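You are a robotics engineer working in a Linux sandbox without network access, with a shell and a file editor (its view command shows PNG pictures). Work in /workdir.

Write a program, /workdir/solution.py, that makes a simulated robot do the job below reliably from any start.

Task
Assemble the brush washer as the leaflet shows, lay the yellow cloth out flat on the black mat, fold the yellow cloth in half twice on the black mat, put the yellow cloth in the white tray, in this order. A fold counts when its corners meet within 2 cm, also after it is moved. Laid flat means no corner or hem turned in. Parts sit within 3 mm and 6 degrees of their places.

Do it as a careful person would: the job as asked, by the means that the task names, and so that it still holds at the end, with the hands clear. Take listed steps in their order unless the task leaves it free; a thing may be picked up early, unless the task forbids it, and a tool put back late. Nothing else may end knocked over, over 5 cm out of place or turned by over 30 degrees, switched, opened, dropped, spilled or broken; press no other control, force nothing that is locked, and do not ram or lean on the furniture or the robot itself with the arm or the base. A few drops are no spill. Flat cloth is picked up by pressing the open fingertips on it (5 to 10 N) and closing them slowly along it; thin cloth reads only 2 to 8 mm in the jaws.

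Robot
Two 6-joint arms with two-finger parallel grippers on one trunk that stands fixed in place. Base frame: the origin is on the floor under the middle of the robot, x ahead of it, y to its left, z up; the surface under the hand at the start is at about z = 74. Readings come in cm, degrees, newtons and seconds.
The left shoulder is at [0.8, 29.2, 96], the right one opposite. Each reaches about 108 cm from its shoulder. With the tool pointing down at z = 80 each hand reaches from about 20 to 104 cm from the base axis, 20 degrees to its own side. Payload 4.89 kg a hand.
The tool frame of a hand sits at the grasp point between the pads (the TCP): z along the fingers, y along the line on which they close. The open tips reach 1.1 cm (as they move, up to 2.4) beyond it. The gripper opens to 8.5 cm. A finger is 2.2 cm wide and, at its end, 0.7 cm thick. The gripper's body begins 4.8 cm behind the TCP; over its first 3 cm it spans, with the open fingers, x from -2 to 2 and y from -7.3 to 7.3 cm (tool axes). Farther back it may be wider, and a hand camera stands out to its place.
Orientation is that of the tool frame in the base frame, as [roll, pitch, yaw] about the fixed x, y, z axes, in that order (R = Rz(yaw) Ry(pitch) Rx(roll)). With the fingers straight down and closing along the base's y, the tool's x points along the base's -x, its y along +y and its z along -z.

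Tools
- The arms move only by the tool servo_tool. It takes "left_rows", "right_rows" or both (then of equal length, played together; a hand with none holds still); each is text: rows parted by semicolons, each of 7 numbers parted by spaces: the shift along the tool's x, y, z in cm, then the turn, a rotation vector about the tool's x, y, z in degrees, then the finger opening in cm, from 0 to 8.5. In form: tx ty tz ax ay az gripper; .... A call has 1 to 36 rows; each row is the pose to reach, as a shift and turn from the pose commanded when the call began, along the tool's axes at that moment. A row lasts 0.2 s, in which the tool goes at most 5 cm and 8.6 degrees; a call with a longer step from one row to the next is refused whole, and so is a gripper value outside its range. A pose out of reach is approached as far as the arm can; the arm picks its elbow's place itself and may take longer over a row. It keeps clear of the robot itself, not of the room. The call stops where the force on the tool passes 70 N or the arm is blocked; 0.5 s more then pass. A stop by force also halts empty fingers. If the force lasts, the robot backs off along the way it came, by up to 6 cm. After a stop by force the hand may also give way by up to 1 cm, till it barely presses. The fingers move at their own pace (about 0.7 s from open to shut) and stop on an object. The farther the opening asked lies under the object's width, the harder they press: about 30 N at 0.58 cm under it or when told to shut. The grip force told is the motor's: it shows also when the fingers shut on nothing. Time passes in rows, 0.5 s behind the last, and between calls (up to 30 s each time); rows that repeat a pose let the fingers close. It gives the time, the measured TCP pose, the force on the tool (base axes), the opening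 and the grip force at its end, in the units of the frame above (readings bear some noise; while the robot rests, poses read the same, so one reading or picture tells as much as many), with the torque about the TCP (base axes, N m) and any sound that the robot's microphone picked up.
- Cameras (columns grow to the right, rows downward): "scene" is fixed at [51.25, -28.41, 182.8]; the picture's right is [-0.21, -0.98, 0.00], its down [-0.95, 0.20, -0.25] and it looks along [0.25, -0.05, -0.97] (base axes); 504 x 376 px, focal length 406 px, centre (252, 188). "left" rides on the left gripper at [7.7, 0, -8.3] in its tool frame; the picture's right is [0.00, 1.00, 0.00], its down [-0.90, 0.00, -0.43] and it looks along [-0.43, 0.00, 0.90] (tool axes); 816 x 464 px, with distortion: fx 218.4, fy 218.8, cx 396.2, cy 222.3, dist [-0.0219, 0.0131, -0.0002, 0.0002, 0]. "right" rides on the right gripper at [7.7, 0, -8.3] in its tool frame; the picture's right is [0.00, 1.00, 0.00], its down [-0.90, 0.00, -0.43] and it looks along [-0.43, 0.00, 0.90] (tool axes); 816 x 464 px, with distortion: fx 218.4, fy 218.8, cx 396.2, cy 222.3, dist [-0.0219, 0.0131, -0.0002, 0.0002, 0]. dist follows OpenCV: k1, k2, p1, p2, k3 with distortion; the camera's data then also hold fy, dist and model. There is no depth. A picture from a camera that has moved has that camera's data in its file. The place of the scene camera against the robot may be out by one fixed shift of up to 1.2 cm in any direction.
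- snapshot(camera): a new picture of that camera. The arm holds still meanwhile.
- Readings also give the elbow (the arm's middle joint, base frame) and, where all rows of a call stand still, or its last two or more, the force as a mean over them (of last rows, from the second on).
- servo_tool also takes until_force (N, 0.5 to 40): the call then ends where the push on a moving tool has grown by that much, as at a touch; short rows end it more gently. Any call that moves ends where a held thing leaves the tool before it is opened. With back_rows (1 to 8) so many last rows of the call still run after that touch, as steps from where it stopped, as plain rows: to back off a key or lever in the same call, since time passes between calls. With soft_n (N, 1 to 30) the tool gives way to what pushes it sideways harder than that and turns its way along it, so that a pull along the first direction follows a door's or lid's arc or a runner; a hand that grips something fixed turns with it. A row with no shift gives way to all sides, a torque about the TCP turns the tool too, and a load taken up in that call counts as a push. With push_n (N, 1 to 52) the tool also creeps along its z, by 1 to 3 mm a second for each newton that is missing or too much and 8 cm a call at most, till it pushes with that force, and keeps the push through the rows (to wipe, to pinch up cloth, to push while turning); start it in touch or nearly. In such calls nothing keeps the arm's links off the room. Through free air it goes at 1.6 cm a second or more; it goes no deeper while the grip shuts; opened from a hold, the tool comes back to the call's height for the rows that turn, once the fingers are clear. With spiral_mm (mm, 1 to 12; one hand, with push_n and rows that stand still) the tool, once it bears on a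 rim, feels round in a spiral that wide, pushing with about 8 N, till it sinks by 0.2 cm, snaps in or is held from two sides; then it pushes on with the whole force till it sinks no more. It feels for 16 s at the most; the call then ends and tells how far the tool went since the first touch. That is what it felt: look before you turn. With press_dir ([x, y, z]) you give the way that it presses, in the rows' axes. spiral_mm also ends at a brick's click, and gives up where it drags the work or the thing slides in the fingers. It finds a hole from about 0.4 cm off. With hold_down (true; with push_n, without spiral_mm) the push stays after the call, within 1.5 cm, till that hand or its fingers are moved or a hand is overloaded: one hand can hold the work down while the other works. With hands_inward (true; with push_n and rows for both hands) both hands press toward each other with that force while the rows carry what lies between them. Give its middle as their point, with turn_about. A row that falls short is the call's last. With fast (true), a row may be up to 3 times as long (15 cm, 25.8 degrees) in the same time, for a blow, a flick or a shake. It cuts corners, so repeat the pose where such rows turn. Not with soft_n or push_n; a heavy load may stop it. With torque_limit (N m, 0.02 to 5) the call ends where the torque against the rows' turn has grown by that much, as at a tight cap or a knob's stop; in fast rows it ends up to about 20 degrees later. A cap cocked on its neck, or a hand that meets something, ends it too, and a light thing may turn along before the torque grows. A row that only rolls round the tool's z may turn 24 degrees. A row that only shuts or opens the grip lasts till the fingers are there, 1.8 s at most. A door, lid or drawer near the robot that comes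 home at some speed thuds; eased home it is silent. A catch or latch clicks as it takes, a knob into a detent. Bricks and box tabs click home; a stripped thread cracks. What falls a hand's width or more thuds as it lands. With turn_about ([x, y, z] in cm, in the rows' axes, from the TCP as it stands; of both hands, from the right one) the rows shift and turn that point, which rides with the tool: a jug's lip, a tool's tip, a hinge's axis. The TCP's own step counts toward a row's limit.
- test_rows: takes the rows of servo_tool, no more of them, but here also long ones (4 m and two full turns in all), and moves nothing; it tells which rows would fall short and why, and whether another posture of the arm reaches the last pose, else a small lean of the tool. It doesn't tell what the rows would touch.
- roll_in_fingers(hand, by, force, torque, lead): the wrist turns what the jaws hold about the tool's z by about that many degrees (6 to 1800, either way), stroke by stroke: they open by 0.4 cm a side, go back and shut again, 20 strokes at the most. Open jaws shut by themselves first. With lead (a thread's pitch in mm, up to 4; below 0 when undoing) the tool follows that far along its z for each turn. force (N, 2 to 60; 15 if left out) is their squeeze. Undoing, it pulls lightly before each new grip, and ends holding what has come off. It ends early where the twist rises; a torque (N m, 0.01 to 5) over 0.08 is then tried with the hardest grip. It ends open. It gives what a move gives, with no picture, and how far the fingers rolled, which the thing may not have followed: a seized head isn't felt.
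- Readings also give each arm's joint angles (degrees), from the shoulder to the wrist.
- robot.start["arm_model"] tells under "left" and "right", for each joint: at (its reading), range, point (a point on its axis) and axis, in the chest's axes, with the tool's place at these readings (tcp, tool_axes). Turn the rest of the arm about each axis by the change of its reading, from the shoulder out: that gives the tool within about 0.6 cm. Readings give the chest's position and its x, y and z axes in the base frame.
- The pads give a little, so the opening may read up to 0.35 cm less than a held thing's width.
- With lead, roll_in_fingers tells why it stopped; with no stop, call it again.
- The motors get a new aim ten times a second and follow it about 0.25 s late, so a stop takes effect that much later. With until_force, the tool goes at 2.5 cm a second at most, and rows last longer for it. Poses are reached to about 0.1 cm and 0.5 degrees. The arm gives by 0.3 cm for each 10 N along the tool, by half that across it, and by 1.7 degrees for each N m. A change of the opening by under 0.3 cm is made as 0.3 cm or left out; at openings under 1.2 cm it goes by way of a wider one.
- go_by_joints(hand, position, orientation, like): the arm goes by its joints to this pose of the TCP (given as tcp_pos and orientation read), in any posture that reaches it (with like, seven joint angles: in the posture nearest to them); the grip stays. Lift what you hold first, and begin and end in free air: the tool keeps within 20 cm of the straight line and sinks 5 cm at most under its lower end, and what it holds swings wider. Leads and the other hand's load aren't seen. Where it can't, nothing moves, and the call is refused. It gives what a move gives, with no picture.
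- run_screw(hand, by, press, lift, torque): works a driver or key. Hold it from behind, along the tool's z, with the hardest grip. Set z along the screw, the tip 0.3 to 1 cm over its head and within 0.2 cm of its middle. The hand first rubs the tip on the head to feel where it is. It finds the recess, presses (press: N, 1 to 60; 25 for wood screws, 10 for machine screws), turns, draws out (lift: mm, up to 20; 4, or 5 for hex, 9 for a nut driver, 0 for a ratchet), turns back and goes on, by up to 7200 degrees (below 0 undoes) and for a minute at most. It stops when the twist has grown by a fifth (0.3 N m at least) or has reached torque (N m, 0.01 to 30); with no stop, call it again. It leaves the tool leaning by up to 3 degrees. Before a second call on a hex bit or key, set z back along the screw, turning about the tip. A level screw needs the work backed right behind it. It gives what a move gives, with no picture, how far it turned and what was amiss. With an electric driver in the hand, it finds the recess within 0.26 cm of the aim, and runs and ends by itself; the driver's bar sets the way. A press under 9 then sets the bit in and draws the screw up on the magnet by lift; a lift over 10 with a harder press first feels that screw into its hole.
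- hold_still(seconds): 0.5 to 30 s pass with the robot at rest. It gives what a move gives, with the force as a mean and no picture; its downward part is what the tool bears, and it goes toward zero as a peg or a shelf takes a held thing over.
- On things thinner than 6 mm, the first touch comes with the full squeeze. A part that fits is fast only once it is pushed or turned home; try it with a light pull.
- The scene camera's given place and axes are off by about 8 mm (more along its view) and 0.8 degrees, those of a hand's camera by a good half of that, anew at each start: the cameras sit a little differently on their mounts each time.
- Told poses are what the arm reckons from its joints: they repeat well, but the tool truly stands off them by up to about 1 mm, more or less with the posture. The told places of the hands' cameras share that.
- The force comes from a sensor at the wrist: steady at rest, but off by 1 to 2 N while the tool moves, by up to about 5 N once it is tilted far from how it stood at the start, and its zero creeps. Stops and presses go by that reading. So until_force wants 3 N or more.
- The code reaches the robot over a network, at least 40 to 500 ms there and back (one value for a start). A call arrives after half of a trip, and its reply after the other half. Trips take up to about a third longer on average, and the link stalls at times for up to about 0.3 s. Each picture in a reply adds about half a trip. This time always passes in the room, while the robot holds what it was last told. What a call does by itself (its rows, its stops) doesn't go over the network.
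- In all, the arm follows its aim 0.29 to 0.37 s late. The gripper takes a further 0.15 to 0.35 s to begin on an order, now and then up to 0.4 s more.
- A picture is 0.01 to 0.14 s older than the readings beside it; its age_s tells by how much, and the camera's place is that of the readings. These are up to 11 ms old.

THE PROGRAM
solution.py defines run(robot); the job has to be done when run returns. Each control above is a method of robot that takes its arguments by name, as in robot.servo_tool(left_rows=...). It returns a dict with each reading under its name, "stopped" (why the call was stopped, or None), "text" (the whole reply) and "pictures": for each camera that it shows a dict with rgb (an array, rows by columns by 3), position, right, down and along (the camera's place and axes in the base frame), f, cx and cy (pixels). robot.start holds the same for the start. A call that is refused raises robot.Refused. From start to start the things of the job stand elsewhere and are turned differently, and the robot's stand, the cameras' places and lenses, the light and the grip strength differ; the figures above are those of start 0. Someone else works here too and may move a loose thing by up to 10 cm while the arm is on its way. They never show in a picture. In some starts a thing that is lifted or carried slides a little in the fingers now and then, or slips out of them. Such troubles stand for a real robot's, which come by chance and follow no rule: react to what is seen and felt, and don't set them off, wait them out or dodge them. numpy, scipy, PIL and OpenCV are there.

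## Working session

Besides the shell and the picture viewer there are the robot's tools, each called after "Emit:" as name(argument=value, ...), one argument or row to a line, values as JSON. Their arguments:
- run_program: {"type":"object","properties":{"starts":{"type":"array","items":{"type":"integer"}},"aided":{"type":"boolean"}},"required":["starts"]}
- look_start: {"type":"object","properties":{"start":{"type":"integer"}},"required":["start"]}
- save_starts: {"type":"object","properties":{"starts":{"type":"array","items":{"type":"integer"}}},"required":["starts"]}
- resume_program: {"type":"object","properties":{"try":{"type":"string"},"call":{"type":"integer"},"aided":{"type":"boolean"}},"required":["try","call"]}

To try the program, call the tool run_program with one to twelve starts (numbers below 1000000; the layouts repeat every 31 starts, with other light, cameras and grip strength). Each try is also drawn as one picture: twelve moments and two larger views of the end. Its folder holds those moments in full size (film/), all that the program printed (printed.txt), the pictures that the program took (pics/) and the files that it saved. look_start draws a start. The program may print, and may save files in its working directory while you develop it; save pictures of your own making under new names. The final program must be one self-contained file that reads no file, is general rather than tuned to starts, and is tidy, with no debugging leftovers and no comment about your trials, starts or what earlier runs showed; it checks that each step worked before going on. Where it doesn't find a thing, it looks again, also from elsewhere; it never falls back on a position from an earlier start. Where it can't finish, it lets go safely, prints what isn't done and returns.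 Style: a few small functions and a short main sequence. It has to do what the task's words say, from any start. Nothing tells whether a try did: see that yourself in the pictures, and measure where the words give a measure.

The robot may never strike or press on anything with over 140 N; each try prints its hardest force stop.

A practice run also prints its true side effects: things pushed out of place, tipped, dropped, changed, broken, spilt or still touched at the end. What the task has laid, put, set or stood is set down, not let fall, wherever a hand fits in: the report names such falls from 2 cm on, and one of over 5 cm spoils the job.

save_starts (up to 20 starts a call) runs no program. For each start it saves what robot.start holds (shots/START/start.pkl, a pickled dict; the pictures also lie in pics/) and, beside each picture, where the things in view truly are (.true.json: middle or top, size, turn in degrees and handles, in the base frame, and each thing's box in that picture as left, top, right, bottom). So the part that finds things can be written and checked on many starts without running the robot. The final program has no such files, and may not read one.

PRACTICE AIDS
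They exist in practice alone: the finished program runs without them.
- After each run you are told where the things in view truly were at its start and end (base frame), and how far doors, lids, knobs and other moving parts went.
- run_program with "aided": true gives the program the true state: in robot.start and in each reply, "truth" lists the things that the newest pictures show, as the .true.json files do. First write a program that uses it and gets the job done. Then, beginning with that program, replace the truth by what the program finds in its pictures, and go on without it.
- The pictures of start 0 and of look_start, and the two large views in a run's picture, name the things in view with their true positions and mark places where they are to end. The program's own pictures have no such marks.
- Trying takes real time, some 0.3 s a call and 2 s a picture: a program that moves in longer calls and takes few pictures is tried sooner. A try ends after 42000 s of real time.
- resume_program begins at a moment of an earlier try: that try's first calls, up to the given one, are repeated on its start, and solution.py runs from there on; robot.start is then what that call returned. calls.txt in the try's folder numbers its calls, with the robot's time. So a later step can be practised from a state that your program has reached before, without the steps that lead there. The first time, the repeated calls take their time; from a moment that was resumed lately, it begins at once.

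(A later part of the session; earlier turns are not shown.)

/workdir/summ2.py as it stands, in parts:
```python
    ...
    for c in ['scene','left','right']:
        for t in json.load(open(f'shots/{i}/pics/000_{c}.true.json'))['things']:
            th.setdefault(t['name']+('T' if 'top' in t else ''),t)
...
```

View /workdir/viz/a.png

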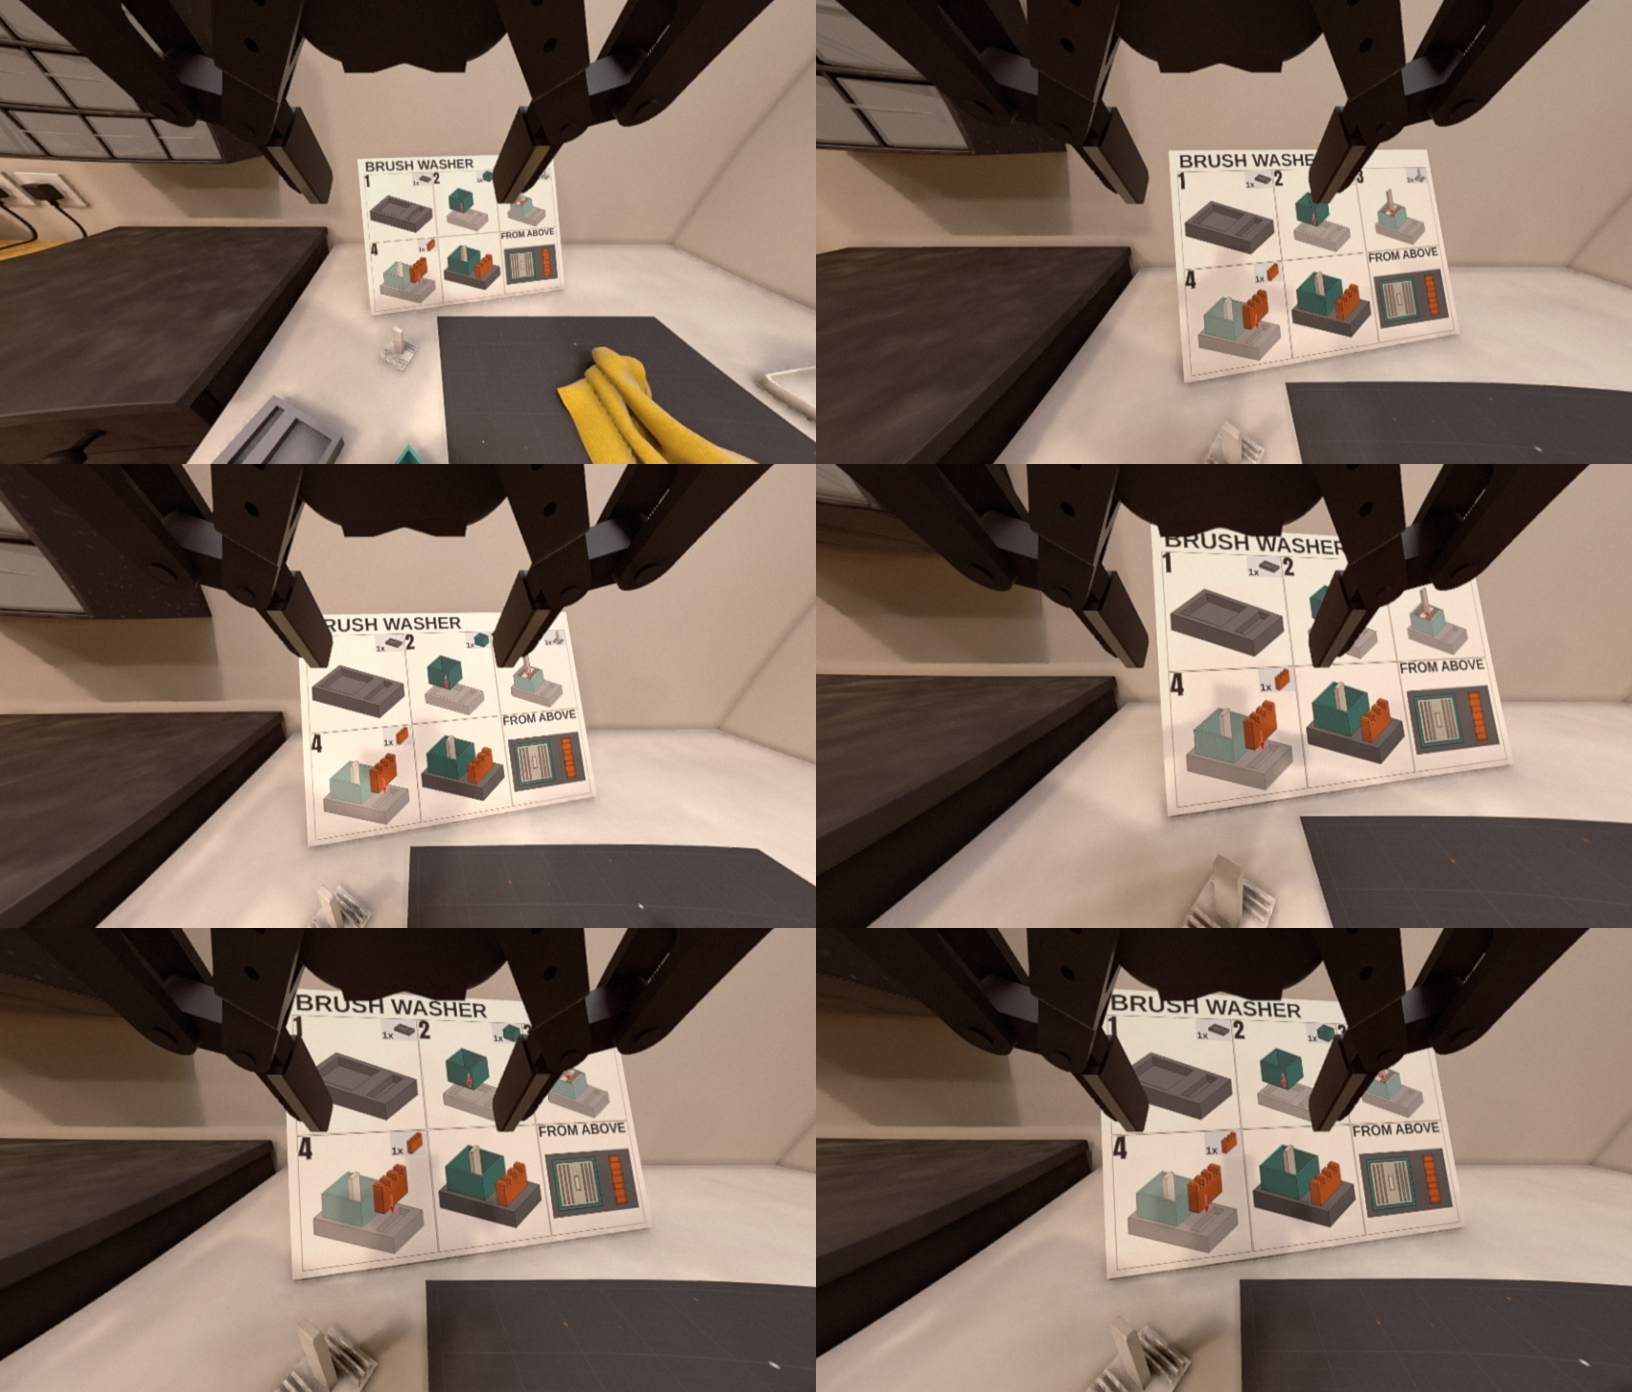

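View /workdir/viz/b.png

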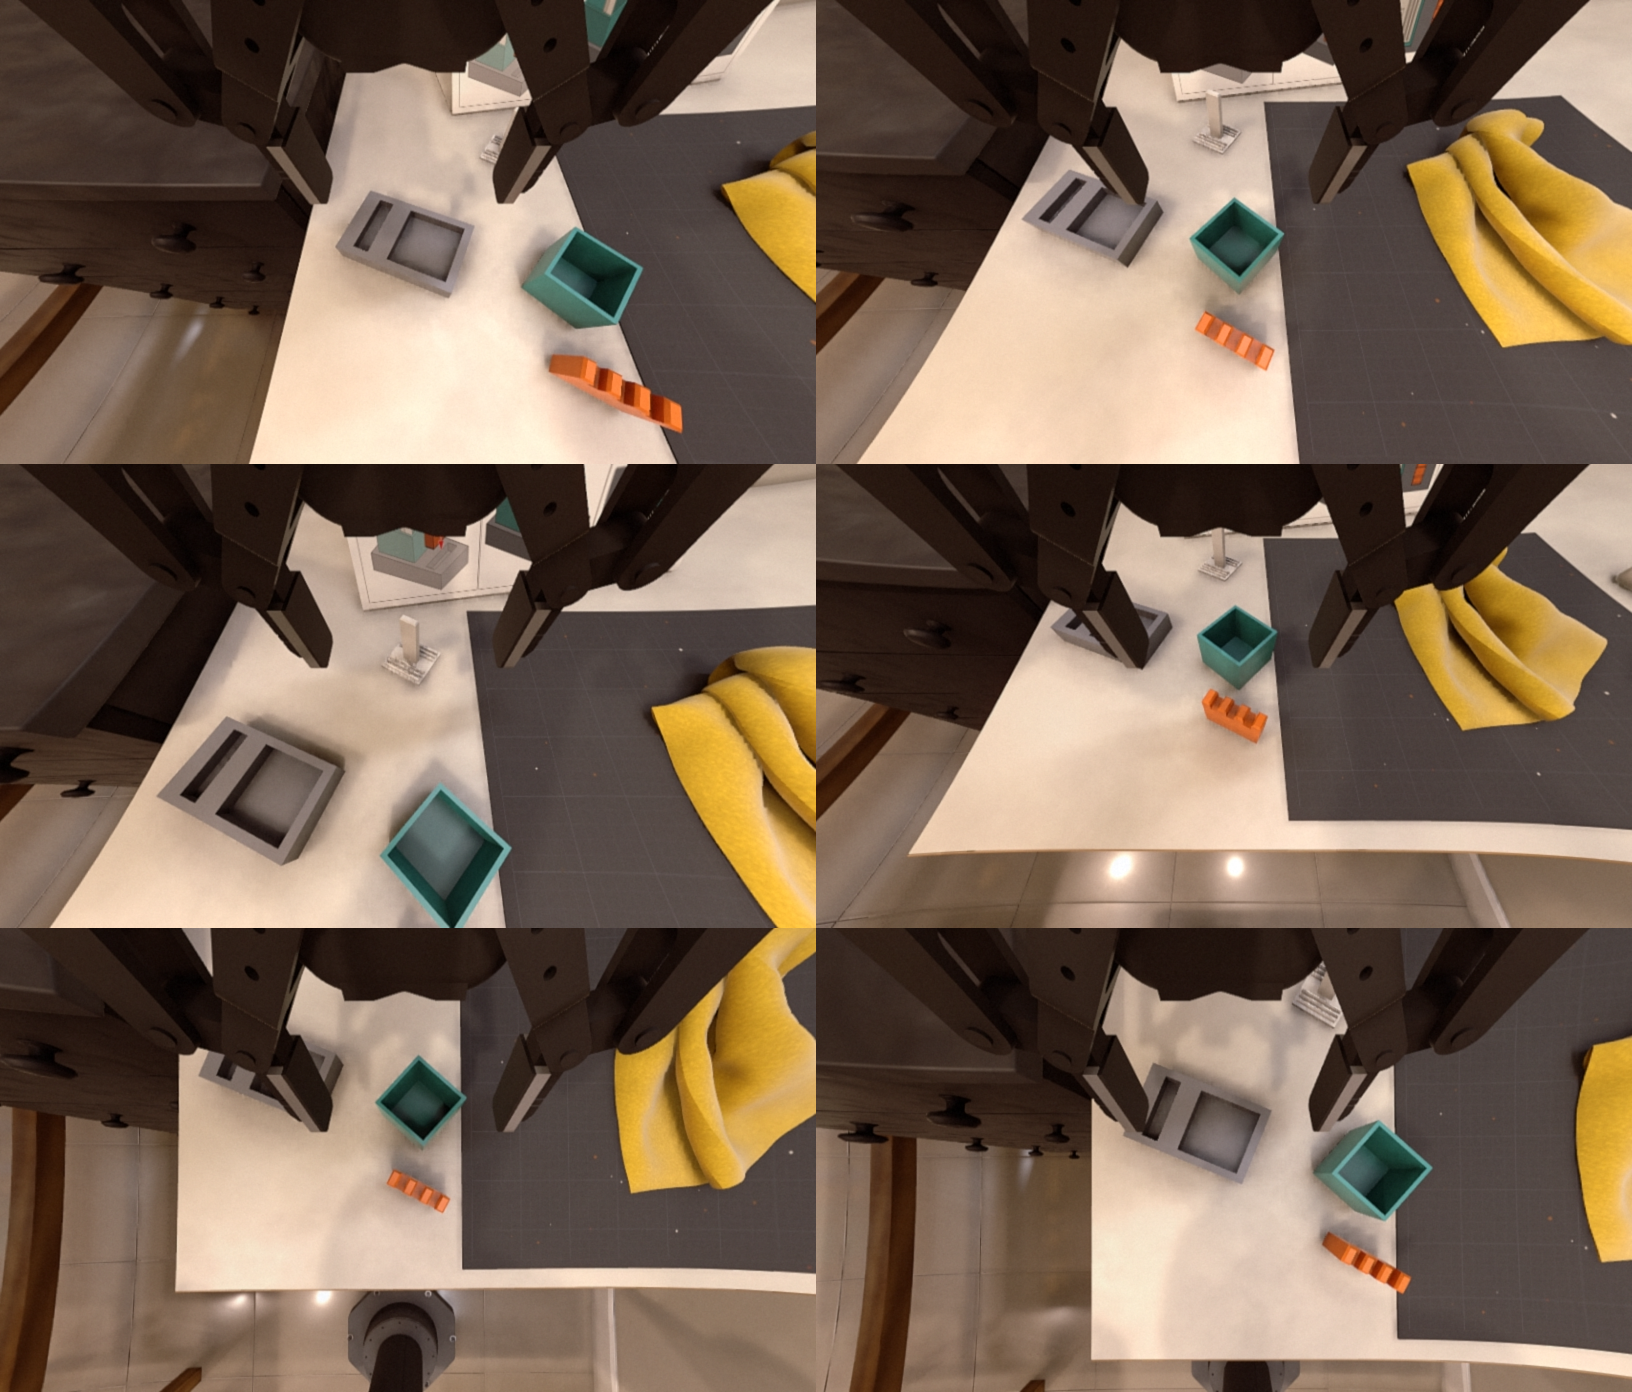

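```bash
cd /workdir; python3 -c "
import cv2,numpy as np
d='runs/003_start0/pics/'
R=lambda k:cv2.rotate(cv2.imread(d+f'{k:03d}_left.png'),cv2.ROTATE_180)
a=cv2.resize(R(11)[60:350,280:660],None,fx=4,fy=4,interpolation=cv2.INTER_CUBIC)
cv2.imwrite('viz/a.png',a)
Z=lambda k,x,y:cv2.resize(R(k)[y-45:y+45,x-45:x+45],None,fx=5,fy=5,interpolation=cv2.INTER_CUBIC)
cv2.imwrite('viz/b.png',np.vstack([np.hstack([Z(23,410,190),Z(9,412,418),Z(11,325,418)]),np.hstack([Z(2,400,345),Z(21,400,125),Z(25,402,260)])]))
"
```

```text
(no output)
```

View /workdir/viz/a.png

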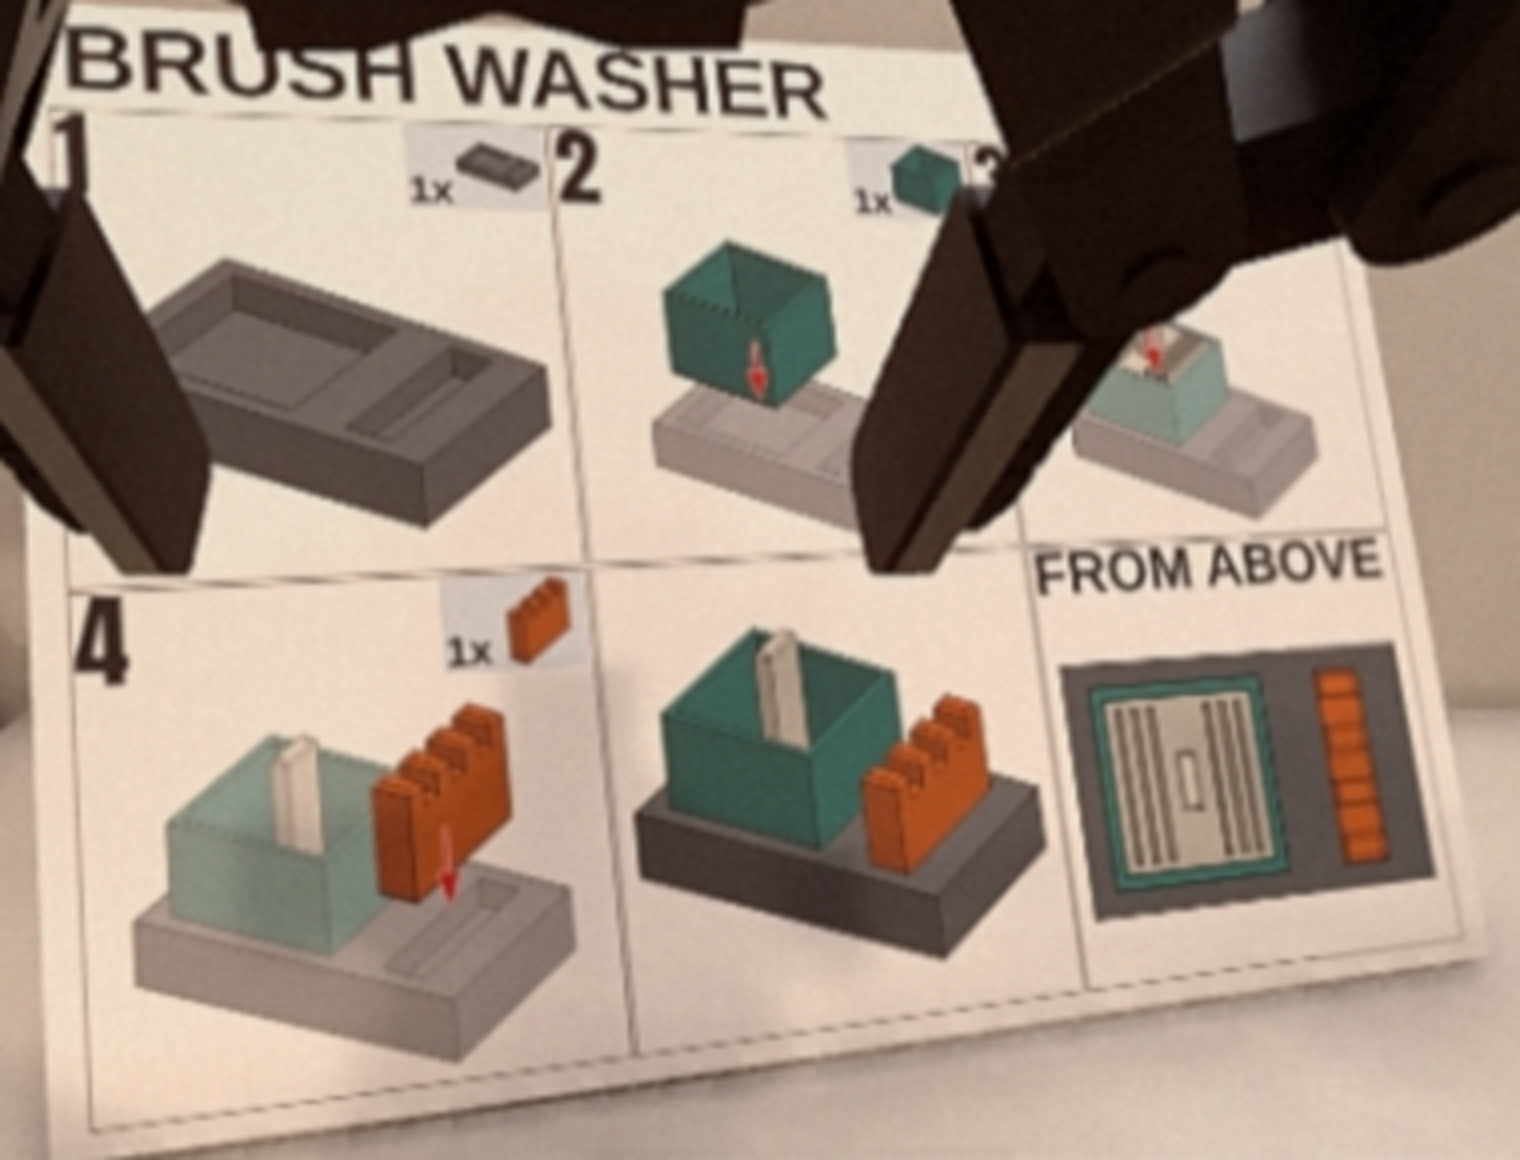

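View /workdir/viz/b.png

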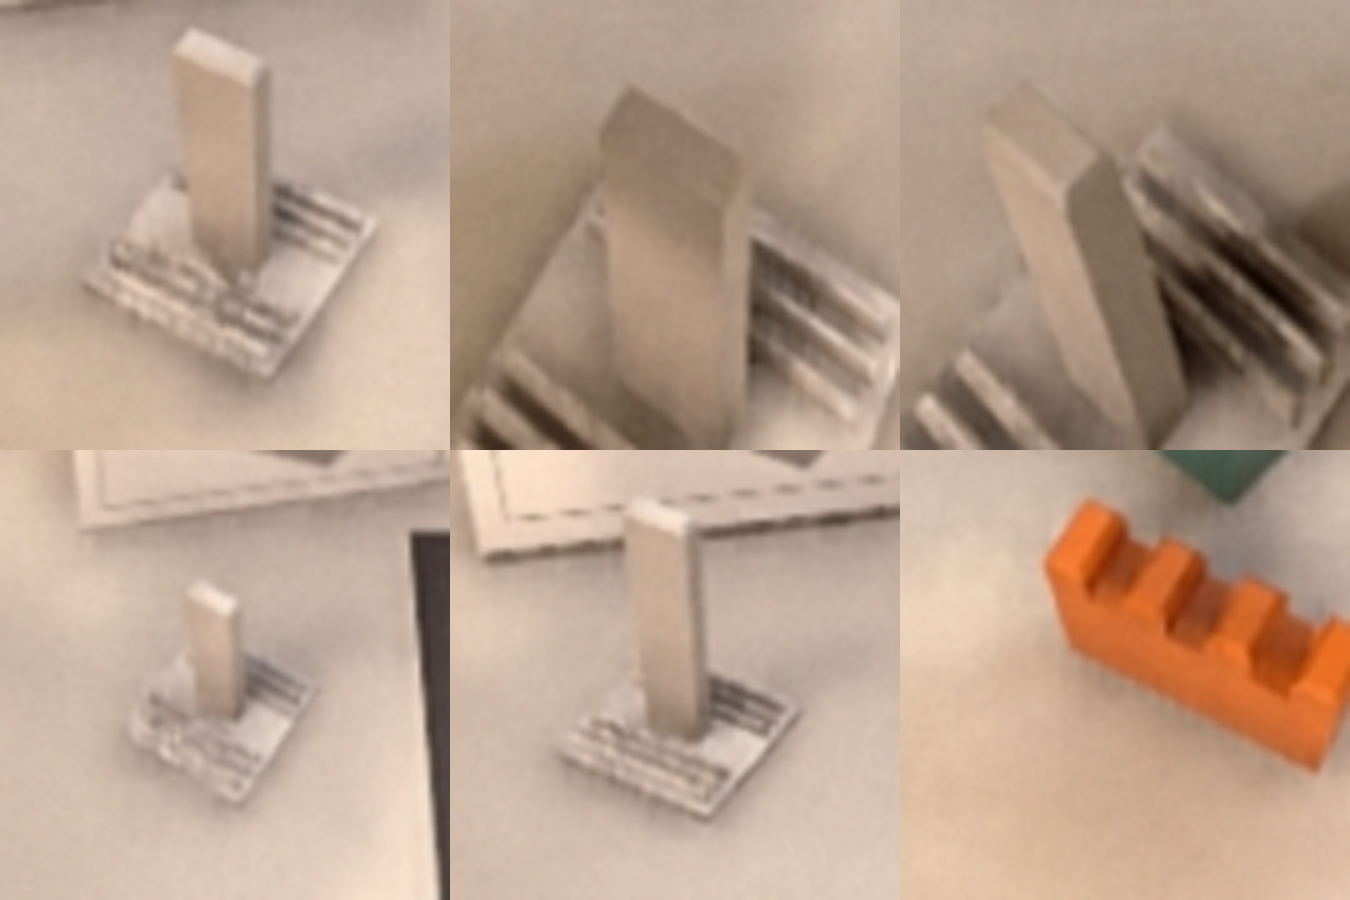

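```bash
cd /workdir; cat > dev/kin.py <<'E'
import numpy as np, pickle
from scipy.spatial.transform import Rotation as Rot
s=pickle.load(open('/workdir/shots/0/start.pkl','rb'))
M=s['arm_model']
def fk(h,q,pts=False):
    m=M[h]; R=np.eye(3); t=np.zeros(3); P=[]
    for a,p,q0,qi in zip(m['axis'],m['point'],m['at'],q):
        P.append(R@np.array(p)+t+[0,0,96])
        if not any(a): continue
        Ri=Rot.from_rotvec(np.array(a)*np.radians(qi-q0)).as_matrix()
        t=t+R@(np.array(p)-Ri@np.array(p)); R=R@Ri
    return (R@m['tcp']+t+[0,0,96], R@np.array(m['tool_axes']).T)+((np.array(P),) if pts else ())
if __name__=='__main__':
    np.set_printoptions(precision=2,suppress=True)
    for h in M:
        print(fk(h,[0,0,0,0,0,90,0],True)); print(fk(h,[0,90,0,0,90,90,0],True))
    print(fk('left',[22.9, 79.7, 0.0, 1.7, 81.2, 90.0, 23.1]))
    print(fk('left',[27.2, 83.7, 0.0, 2.2, 122.5, 107.1, 21.5]))
E
python3 dev/kin.py; python3 - <<'E'
import pickle
for i in (4,14,23):
    s=pickle.load(open(f'/workdir/shots/{i}/start.pkl','rb')); print(s['chest position'], s['arm_model']['left']['point'][0], {k:v for k,v in s['pictures']['left'].items() if k!='rgb'}, s['pictures']['right']['f'], s['pictures']['right']['cx'])
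E
```

```text
(array([ 16.01,  28.6 , 153.49]), array([[-1., -0.,  0.],
       [-0.,  1.,  0.],
       [-0.,  0., -1.]]), array([[  6.  ,  42.  ,  96.  ],
       [  6.  ,  28.2 ,  96.  ],
       [  6.  ,  28.2 ,  96.  ],
       [  6.  ,  41.3 , 138.5 ],
       [  6.  ,  41.3 , 177.69],
       [  6.01,  28.6 , 177.69],
       [ 16.01,  28.61, 167.69]]))
(array([97.7 , 28.61, 71.81]), array([[-1., -0.,  0.],
       [-0.,  1.,  0.],
       [-0.,  0., -1.]]), array([[ 6.  , 42.  , 96.  ],
       [ 6.  , 28.2 , 96.  ],
       [ 6.  , 28.2 , 96.  ],
       [48.49, 41.31, 96.  ],
       [87.69, 41.31, 96.  ],
       [87.69, 28.61, 96.  ],
       [97.7 , 28.61, 86.01]]))
(array([ 15.99, -28.6 , 153.49]), array([[-1., -0.,  0.],
       [-0.,  1.,  0.],
       [-0.,  0., -1.]]), array([[  6.  , -42.  ,  96.  ],
       [  6.  , -28.2 ,  96.  ],
       [  6.  , -28.2 ,  96.  ],
       [  6.  , -41.3 , 138.5 ],
       [  5.99, -41.3 , 177.7 ],
       [  5.99, -28.59, 177.7 ],
       [ 15.99, -28.6 , 167.69]]))
(array([ 97.7, -28.6,  71.8]), array([[-1., -0.,  0.],
       [-0.,  1.,  0.],
       [-0.,  0., -1.]]), array([[  6.  , -42.  ,  96.  ],
       [  6.  , -28.2 ,  96.  ],
       [  6.  , -28.2 ,  96.  ],
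       [ 48.5 , -41.29,  96.  ],
       [ 87.69, -41.3 ,  96.01],
       [ 87.69, -28.59,  96.01],
       [ 97.7 , -28.59,  86.  ]]))
(array([84.14, -5.55, 85.23]), array([[-1., -0., -0.],
       [-0.,  1.,  0.],
       [ 0.,  0., -1.]]))
(array([ 94.88, -10.73,  90.87]), array([[-0.77, -0.  ,  0.64],
       [ 0.  ,  1.  ,  0.  ],
       [-0.64,  0.  , -0.77]]))
[-0.0, -0.0, 96.01] [6.0, 42.0, 0.0] {'position': array([ 48.31,  58.85, 107.41]), 'right': array([3.e-04, 1.e+00, 9.e-04]), 'down': array([ 9.032e-01, -7.000e-04,  4.290e-01]), 'along': array([ 4.290e-01,  6.000e-04, -9.032e-01]), 'f': 218.4, 'cx': 396.2, 'cy': 222.3, 'fy': 218.8, 'dist': array([-0.0219,  0.0131, -0.0002,  0.0002,  0.    ]), 'model': 'radial', 'age_s': 0.044} 218.4 396.2
[-0.0, 0.01, 96.0] [6.0, 42.0, 0.0] {'position': array([ 47.83,   7.97, 111.49]), 'right': array([ 1.0e-04,  1.0e+00, -1.2e-03]), 'down': array([9.018e-01, 5.000e-04, 4.322e-01]), 'along': array([ 0.4322, -0.0011, -0.9018]), 'f': 218.4, 'cx': 396.2, 'cy': 222.3, 'fy': 218.8, 'dist': array([-0.0219,  0.0131, -0.0002,  0.0002,  0.    ]), 'model': 'radial', 'age_s': 0.054} 218.4 396.2
[0.01, 0.01, 96.0] [6.0, 42.0, 0.0] {'position': array([ 47.38,  10.78, 111.65]), 'right': array([ 5.e-04,  1.e+00, -7.e-04]), 'down': array([ 9.028e-01, -2.000e-04,  4.300e-01]), 'along': array([ 4.300e-01, -8.000e-04, -9.028e-01]), 'f': 218.4, 'cx': 396.2, 'cy': 222.3, 'fy': 218.8, 'dist': array([-0.0219,  0.0131, -0.0002,  0.0002,  0.    ]), 'model': 'radial', 'age_s': 0.04} 218.4 396.2
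```

```bash
cd /workdir; cat > dev/motion0.py <<'E'
import time, pickle
import numpy as np
import cv2
from scipy.spatial.transform import Rotation as Rot
np.set_printoptions(precision=2, suppress=True, linewidth=200)

def down(yaw=0.0, lean=0.0, toward=None):
    """Tool pointing down; yaw 0: camera on the robot's side; lean tips the fingers toward the heading `toward`."""
    t = np.radians(yaw if toward is None else toward)
    return Rot.from_rotvec(np.radians(lean)*np.array([np.sin(t), -np.cos(t), 0])) * Rot.from_euler('z', yaw, degrees=True) * Rot.from_euler('xyz', [180, 0, 180], degrees=True)

class Rig:
    def __init__(s, robot):
        s.robot = robot; s.r = dict(robot.start); s.grip = {h: min(8.5, max(0, s.r[h+'_grip_width'])) for h in ('left','right')}
        for h in s.grip:
            if s.grip[h] < 1: s.grip[h] = 0
        s.t0 = time.time(); s.n = 0
    def pos(s, h): return np.array(s.r[h+'_tcp_pos'], float)
    def rot(s, h): return Rot.from_euler('xyz', s.r[h+'_orientation'], degrees=True)
    def take(s, r):
        s.n += 1
        s.r.update(r); s.r['stopped'] = r.get('stopped'); return r
    def rows(s, h, poses):
        p0, R0 = s.pos(h), s.rot(h)
        return '; '.join(' '.join('%.3f' % v for v in [*R0.inv().apply(p - p0), *(R0.inv()*R).as_rotvec(degrees=True), g]) for p, R, g in poses)
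    def play(s, P, **kw):
        n = len(next(iter(P.values())))
        for k in range(0, n, 36):
            r = s.take(s.robot.servo_tool(**{h+'_rows': s.rows(h, p[k:k+36]) for h, p in P.items()}, **kw))
            if r['stopped']: print('stopped', r['stopped']); break
        for h, p in P.items(): s.grip[h] = p[-1][2]
        return r
    def path(s, ways, step=4.0, turn=8.0, hold=0, **kw):
        cur = {h: (s.pos(h), s.rot(h), s.grip[h]) for h in ways[0]}
        P = {h: [] for h in cur}
        for goals in ways:
            n = 1; G = {}
            for h, g in goals.items():
                p, R, w = (list(g) + [None, None])[:3]
                p0, R0, w0 = cur[h]
                p = p0 if p is None else np.array(p, float); R = R0 if R is None else R; w = w0 if w is None else w
                rv = (R0.inv()*R).as_rotvec()
                G[h] = (p0, p, R0, rv, w); cur[h] = (p, R, w)
                n = max(n, int(np.ceil(np.linalg.norm(p - p0)/step)), int(np.ceil(np.degrees(np.linalg.norm(rv))/turn)))
            for h, (p0, p, R0, rv, w) in G.items():
                P[h] += [(p0+(p-p0)*t, R0*Rot.from_rotvec(rv*t), w) for t in np.arange(1, n+1)/n]
        for h in P: P[h] += [P[h][-1]]*hold
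        return s.play(P, **kw)
    def move(s, goals, **kw): return s.path([goals], **kw)
    def snap(s, c):
        return s.take(s.robot.snapshot(camera=c))['pictures'][c]
    def cloth(s):
        for t in s.r.get('truth', []):
            if t['name'] == 'yellow cloth': return t
    def log(s, tag, *hs):
        c = s.cloth()
        print('#%d t=%.0f real=%.0f %s' % (s.n, s.r['time_s'], time.time()-s.t0, tag), *['| %s %s F%s w%.2f' % (h[0], s.pos(h), s.r[h+'_ft_force'], s.r[h+'_grip_width']) for h in hs], '' if not c else '\n      %s open %s top %s' % (c['own_corners'], c['lies_open'], c['top_z']))
E
cat dev/motion0.py > solution.py; cat >> solution.py <<'E'

def run(robot):
    g = Rig(robot); H='right'
    print(type(g.r['truth']))
    g.move({H: ([80,-35,92], down(0))}, hold=1); g.snap(H)
    g.move({H: ([65,-48,78], down(0))})
    for w in (8.5, 5.5, 3, 0):
        g.move({H: ([65,-48,77.5], down(0), w)}, hold=3)
        r=g.move({H: ([65,-48,74], down(0), w)}, step=0.2, until_force=4); g.log('touch %s'%w, H)
    print(r['text'])
    g.move({H: ([65,-48,84], down(0), 4)})
    c = np.array(g.cloth()['own_corners'][3]); d = np.array([1,-0.6,0]); d/=np.linalg.norm(d)
    p = c + d*1.5; yaw = np.degrees(np.arctan2(d[1], d[0]))+90
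    g.move({H: ([p[0],p[1],84], down(yaw), 4)}); g.snap(H)
    g.move({H: ([p[0],p[1],77.3], down(yaw), 4)}); g.log('above', H)
    r=g.move({H: ([p[0],p[1],75], down(yaw), 4)}, step=0.2, until_force=4); g.log('touch', H); g.snap(H)
    r=g.play({H: [(g.pos(H), g.rot(H), w) for w in [4,4,4,3.6,3.2,2.8,2.4,2,1.6,1.2,0,0,0,0]]}, push_n=7); g.log('pinch', H); print(r['text']); g.snap(H)
    g.move({H: ([p[0],p[1],84], down(yaw), 0)}, step=2); g.log('lift', H); g.snap(H)
    g.move({H: ([75,-33,120], down(0), 0), 'left': ([62,5,100], down(-70,40))}, step=3, hold=3); g.log('lift', H,'left'); g.snap(H); g.snap('left'); g.snap('scene')
    g.take(robot.hold_still(seconds=2)); g.log('wait',H); g.snap('left')
E
```

```text
(no output)
```

Emit:
run_program(
  starts=[0],
  aided=true,
)

```text
start 0: the program ran to its end; ended at 47 s after 27 calls; force stops 0; side effects: wiping cloth is still touched; picture: runs/004_start0/film.png
truly, at the start (base frame, cm): brush washer base middle [78.7, 6.7, 75.1], turned 68.0 degrees; rinsing tank middle [74.6, -7.5, 76.2], turned -132.0 degrees; scrubbing plate middle [91.3, -5.1, 76.9], turned 149.0 degrees; notched brush rest middle [67.1, -7.3, 76.0], turned -28.0 degrees; yellow cloth middle [80.0, -34.7, 75.9], its own corners [[78.6, -31.5, 74.5], [85.7, -35.6, 74.3], [76.1, -45.2, 74.3], [66.5, -29.0, 74.3]], 32% lying open; black mat top [78.8, -32.7, 74.2], turned -90.0 degrees; white tray top [79.1, -68.6, 74.4], turned -78.0 degrees; white tray middle [79.1, -68.6, 75.0], turned -78.0 degrees
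truly, at the end (base frame, cm): brush washer base middle [78.7, 6.7, 75.1], turned 68.0 degrees; rinsing tank middle [74.6, -7.5, 76.2], turned -132.0 degrees; scrubbing plate middle [91.3, -5.1, 76.9], turned 149.0 degrees; notched brush rest middle [67.1, -7.3, 76.0], turned -28.0 degrees; yellow cloth middle [75.0, -33.3, 98.6], its own corners [[77.4, -30.5, 92.9], [75.3, -34.2, 79.3], [72.9, -37.8, 92.5], [74.9, -33.1, 117.6]], 14% lying open; black mat top [78.8, -32.7, 74.2], turned -90.0 degrees; white tray top [79.1, -68.6, 74.4], turned -78.0 degrees

right joints allow a turn about the tool's z of: [190.0, -150.0]
chest position: [0.01, 0.01, 96.0]
chest axes: [[1.0, 0.0, 0.0], [0.0, 1.0, 0.0], [0.0, 0.0, 1.0]]
stopped in row 7 (right hand): the force on the tool changed by as much as was asked; the commanded pose now lies on the row's line, as far along as the tool got
#15 t=26 real=57 above | r [ 67.81 -29.78  77.35] F[0.0, 0.1, 0.6] w4.01 
      [[78.6, -31.5, 74.5], [85.7, -35.6, 74.3], [76.1, -45.2, 74.3], [66.5, -29.0, 74.3]] open 0.32 top 80.2
stopped stopped in row 6 (right hand): the force on the tool changed by as much as was asked; the commanded pose now lies on the row's line, as far along as the tool got
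#16 t=28 real=65 touch | r [ 67.84 -29.77  76.62] F[0.0, 0.0, 1.0] w4.01 
      [[78.6, -31.5, 74.5], [85.7, -35.6, 74.3], [76.1, -45.2, 74.3], [66.4, -29.0, 74.4]] open 0.32 top 80.2
#18 t=38 real=118 pinch | r [ 67.91 -29.81  76.72] F[0.7, -0.7, 8.5] w0.29 
      [[78.3, -31.6, 74.4], [85.7, -35.6, 74.3], [76.1, -45.2, 74.3], [67.8, -29.9, 74.4]] open 0.33 top 80.4
time_s: 38.1
left_tcp_pos: [55.57, 7.57, 109.01]
left_orientation: [180.0, 0.0, 180.0]
left_ft_force: [0.0, 1.0, 0.2]
left_mean force: [-0.1, 1.17, 0.17]
left_moment: [-0.14, -0.01, 0.0]
left_grip_width: 8.51
left_grasp_force: 0.1
left_joint angles: [21.9, 13.4, 0.0, 82.6, 96.0, 90.0, 22.0]
left_elbow: [14.89, 37.69, 137.31]
right_tcp_pos: [67.91, -29.81, 76.72]
right_orientation: [-179.8, 0.0, -121.0]
right_ft_force: [0.7, -0.7, 8.5]
right_mean force: [1.62, -0.92, 7.09]
right_moment: [0.01, -0.02, -0.01]
right_grip_width: 0.29
right_grasp_force: 4.7
right_joint angles: [-1.1, 36.7, 0.0, 101.3, 138.2, 90.1, -60.1]
right_elbow: [31.4, -41.8, 130.1]
right joints allow a turn about the tool's z of: [230.0, -110.0]
chest position: [-0.01, 0.02, 96.0]
chest axes: [[1.0, 0.0, 0.0002], [0.0, 1.0, -0.0001], [-0.0002, 0.0001, 1.0]]
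#20 t=40 real=132 lift | r [ 67.66 -29.74  83.62] F[0.1, -0.5, -0.4] w0.29 
      [[78.0, -31.6, 74.6], [85.7, -35.6, 74.3], [76.2, -45.2, 74.3], [67.5, -29.8, 81.3]] open 0.33 top 82.2
#22 t=44 real=158 lift | r [ 75.02 -33.19 120.03] F[-0.1, -0.1, -0.6] w0.29 | l [ 61.99   4.99 100.03] F[-1.3, 0.9, 0.8] w8.51 
      [[76.6, -28.7, 93.3], [75.5, -33.4, 79.2], [73.1, -37.8, 92.6], [74.9, -33.0, 117.7]] open 0.14 top 118.5
#26 t=47 real=179 wait | r [ 75.03 -33.19 120.02] F[0.1, 0.0, -0.8] w0.29 
      [[78.0, -30.1, 92.9], [75.2, -33.9, 79.3], [72.5, -37.5, 92.5], [74.9, -33.1, 117.6]] open 0.14 top 118.5
```

```bash
cd /workdir; grep -E "^#|^stopped" runs/004_start0/printed.txt | cut -c1-120 | head -12; ls runs/004_start0/pics/*.png; cat > dev/mont.py <<'E'
import sys,glob,cv2,numpy as np,os
# mont.py rundir [cols] [scale] [first] [last]
d=sys.argv[1]; cols=int(sys.argv[2]) if len(sys.argv)>2 else 2; sc=float(sys.argv[3]) if len(sys.argv)>3 else 1
fs=sorted(glob.glob(d+'/pics/*.png'))
a=int(sys.argv[4]) if len(sys.argv)>4 else 1; b=int(sys.argv[5]) if len(sys.argv)>5 else 9999
fs=[f for f in fs if a<=int(os.path.basename(f).split('_')[0])<=b]
ims=[]
for f in fs:
    im=cv2.imread(f)
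    if 'scene' not in f: im=cv2.rotate(im,cv2.ROTATE_180)
    else: im=cv2.copyMakeBorder(cv2.resize(im,(622,464)),0,0,0,194,0)
    im=cv2.resize(im,None,fx=sc,fy=sc,interpolation=cv2.INTER_AREA)
    cv2.putText(im,os.path.basename(f)[:-4],(5,20),0,0.6,(0,255,0),2); ims.append(im)
while len(ims)%cols: ims.append(ims[0]*0)
cv2.imwrite('/workdir/viz/m.png',np.vstack([np.hstack(ims[k:k+cols]) for k in range(0,len(ims),cols)]))
E
python3 dev/mont.py runs/004_start0 3 0.7
```

```text
stopped stopped in row 14 (right hand): the force on the tool changed by as much as was asked; the commanded pose now li
#5 t=10 real=26 touch 8.5 | r [ 64.99 -48.02  75.27] F[0.4, 0.2, 1.2] w8.51 
stopped stopped in row 9 (right hand): the force on the tool changed by as much as was asked; the commanded pose now lie
#7 t=14 real=33 touch 5.5 | r [ 64.99 -48.04  76.19] F[0.3, -0.2, 1.0] w5.53 
stopped stopped in row 8 (right hand): the force on the tool changed by as much as was asked; the commanded pose now lie
#9 t=18 real=39 touch 3 | r [ 65.01 -47.95  76.56] F[0.9, -0.2, 0.4] w3.04 
stopped stopped in row 7 (right hand): the force on the tool changed by as much as was asked; the commanded pose now lie
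#11 t=21 real=46 touch 0 | r [ 65.01 -48.06  76.57] F[0.3, -0.1, 0.6] w0.00 
stopped in row 7 (right hand): the force on the tool changed by as much as was asked; the commanded pose now lies on the
#15 t=26 real=57 above | r [ 67.81 -29.78  77.35] F[0.0, 0.1, 0.6] w4.01 
stopped stopped in row 6 (right hand): the force on the tool changed by as much as was asked; the commanded pose now lie
#16 t=28 real=65 touch | r [ 67.84 -29.77  76.62] F[0.0, 0.0, 1.0] w4.01 
runs/004_start0/pics/000_left.png
runs/004_start0/pics/000_right.png
runs/004_start0/pics/000_scene.png
runs/004_start0/pics/002_right.png
runs/004_start0/pics/018_right.png
runs/004_start0/pics/021_right.png
runs/004_start0/pics/024_right.png
runs/004_start0/pics/026_right.png
runs/004_start0/pics/029_right.png
runs/004_start0/pics/030_left.png
runs/004_start0/pics/031_scene.png
runs/004_start0/pics/033_left.png
```

View /workdir/viz/m.png

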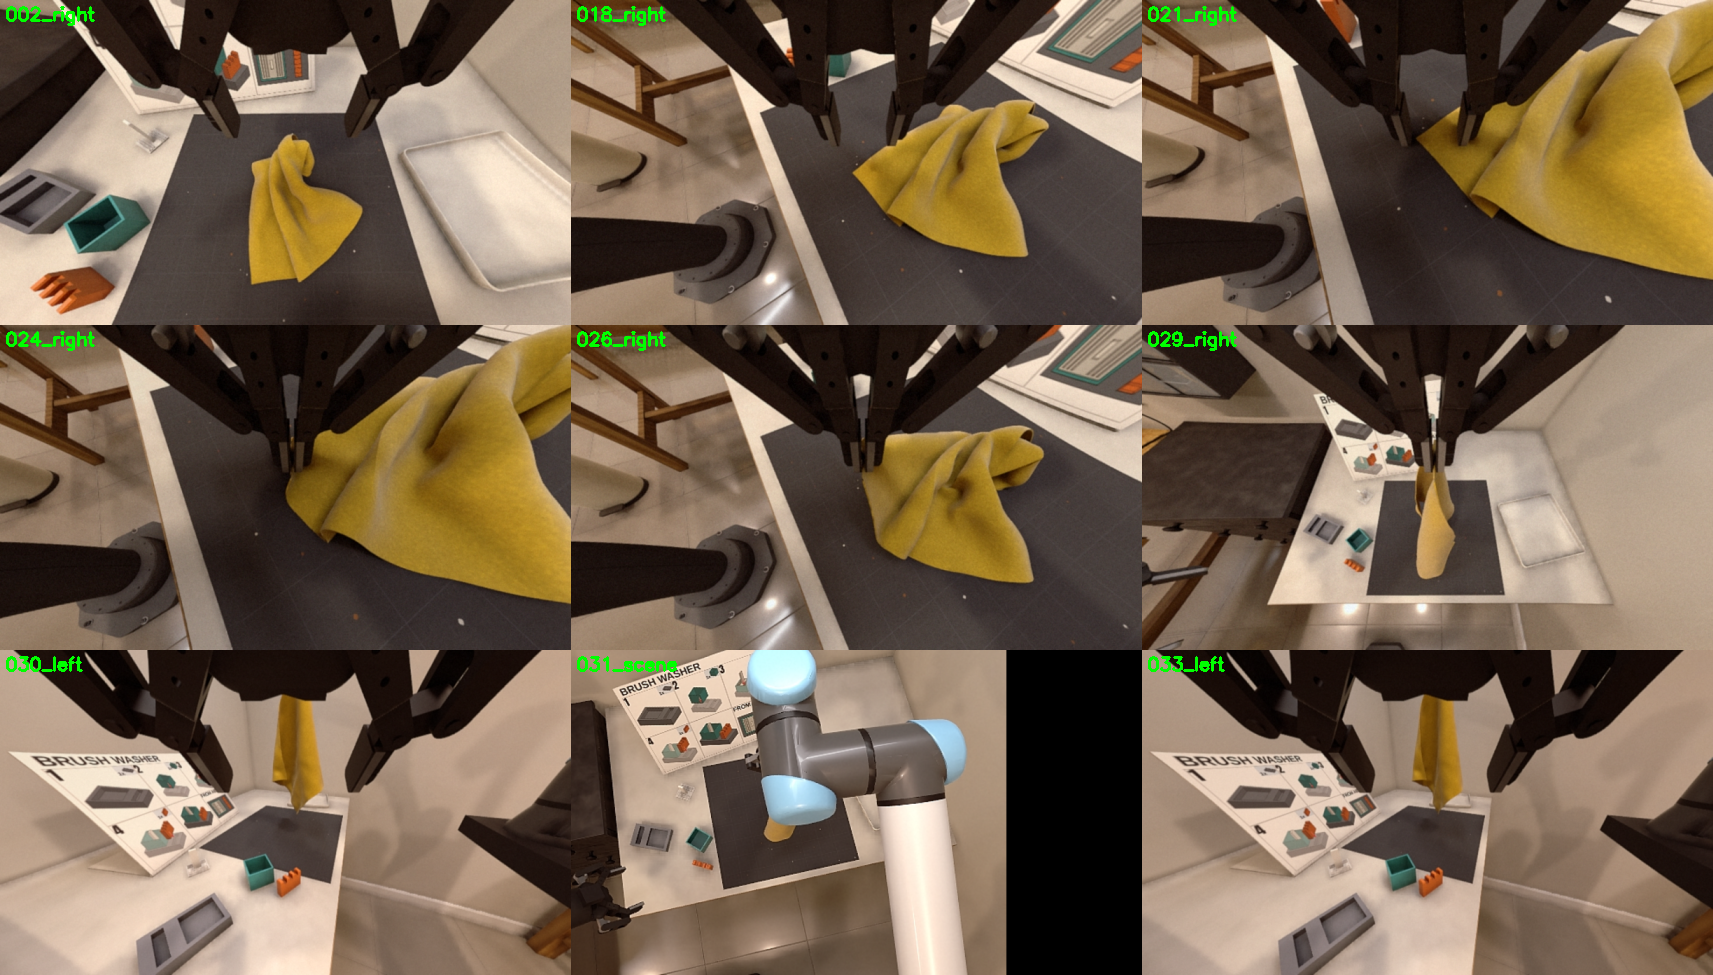

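```bash
cd /workdir; which gcc g++ cc clang; python3 -c "import numba" ; python3 -c "import mujoco"; pip list 2>/dev/null | head -40; cat > dev/cam.py <<'E'
import numpy as np, cv2
def project(c,P):
    d=np.asarray(P,float)-c['position']
    z=d@np.array(c['along']); x=d@np.array(c['right'])/z; y=d@np.array(c['down'])/z
    if 'dist' in c:
        k1,k2,p1,p2,k3=c['dist']; r2=x*x+y*y; k=1+k1*r2+k2*r2*r2+k3*r2**3
        x,y=x*k+2*p1*x*y+p2*(r2+2*x*x), y*k+p1*(r2+2*y*y)+2*p2*x*y
    return np.stack([c['f']*x+c['cx'], c.get('fy',c['f'])*y+c['cy']],-1)
def top(c,x0,x1,y0,y1,z,res):
    X,Y=np.meshgrid(np.arange(x1,x0,-res),np.arange(y1,y0,-res),indexing='ij')
    uv=project(c,np.stack([X,Y,X*0+z],-1)).astype(np.float32)
    return cv2.remap(c['rgb'],uv[...,0],uv[...,1],cv2.INTER_CUBIC)
E
cat > dev/heaps.py <<'E'
import pickle,json,sys; sys.path.insert(0,'dev')
from cam import *
ims=[]
for i in range(31):
    s=pickle.load(open(f'shots/{i}/start.pkl','rb'))
    t=[t for c in ('scene','left','right') for t in json.load(open(f'shots/{i}/pics/000_{c}.true.json'))['things'] if t['name']=='yellow cloth'][0]
    cx,cy,_=t['centre']; cx-=1
    im=top(s['pictures']['scene'],cx-17,cx+17,cy-15,cy+15,74.5,0.13)[:260,:230,::-1].copy()
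    for k,p in enumerate(t['own_corners']):
        u,v=int((cy+15-p[1])/.13),int((cx+17-p[0])/.13); cv2.circle(im,(u,v),3,(0,0,255),-1); cv2.putText(im,str(k),(u+4,v),0,0.5,(255,0,0),2)
    cv2.putText(im,str(i),(3,16),0,0.6,(0,255,0),2); ims.append(im)
ims.append(ims[0]*0)
cv2.imwrite('viz/a.png',np.vstack([np.hstack(ims[k:k+8]) for k in range(0,32,8)]))
E
python3 dev/heaps.py
```

```text
which: no gcc in (/usr/local/sbin:/usr/local/bin:/usr/sbin:/usr/bin:/sbin:/bin)
which: no g++ in (/usr/local/sbin:/usr/local/bin:/usr/sbin:/usr/bin:/sbin:/bin)
which: no cc in (/usr/local/sbin:/usr/local/bin:/usr/sbin:/usr/bin:/sbin:/bin)
which: no clang in (/usr/local/sbin:/usr/local/bin:/usr/sbin:/usr/bin:/sbin:/bin)
Traceback (most recent call last):
  File "<string>", line 1, in <module>
    import numba
ModuleNotFoundError: No module named 'numba'
```

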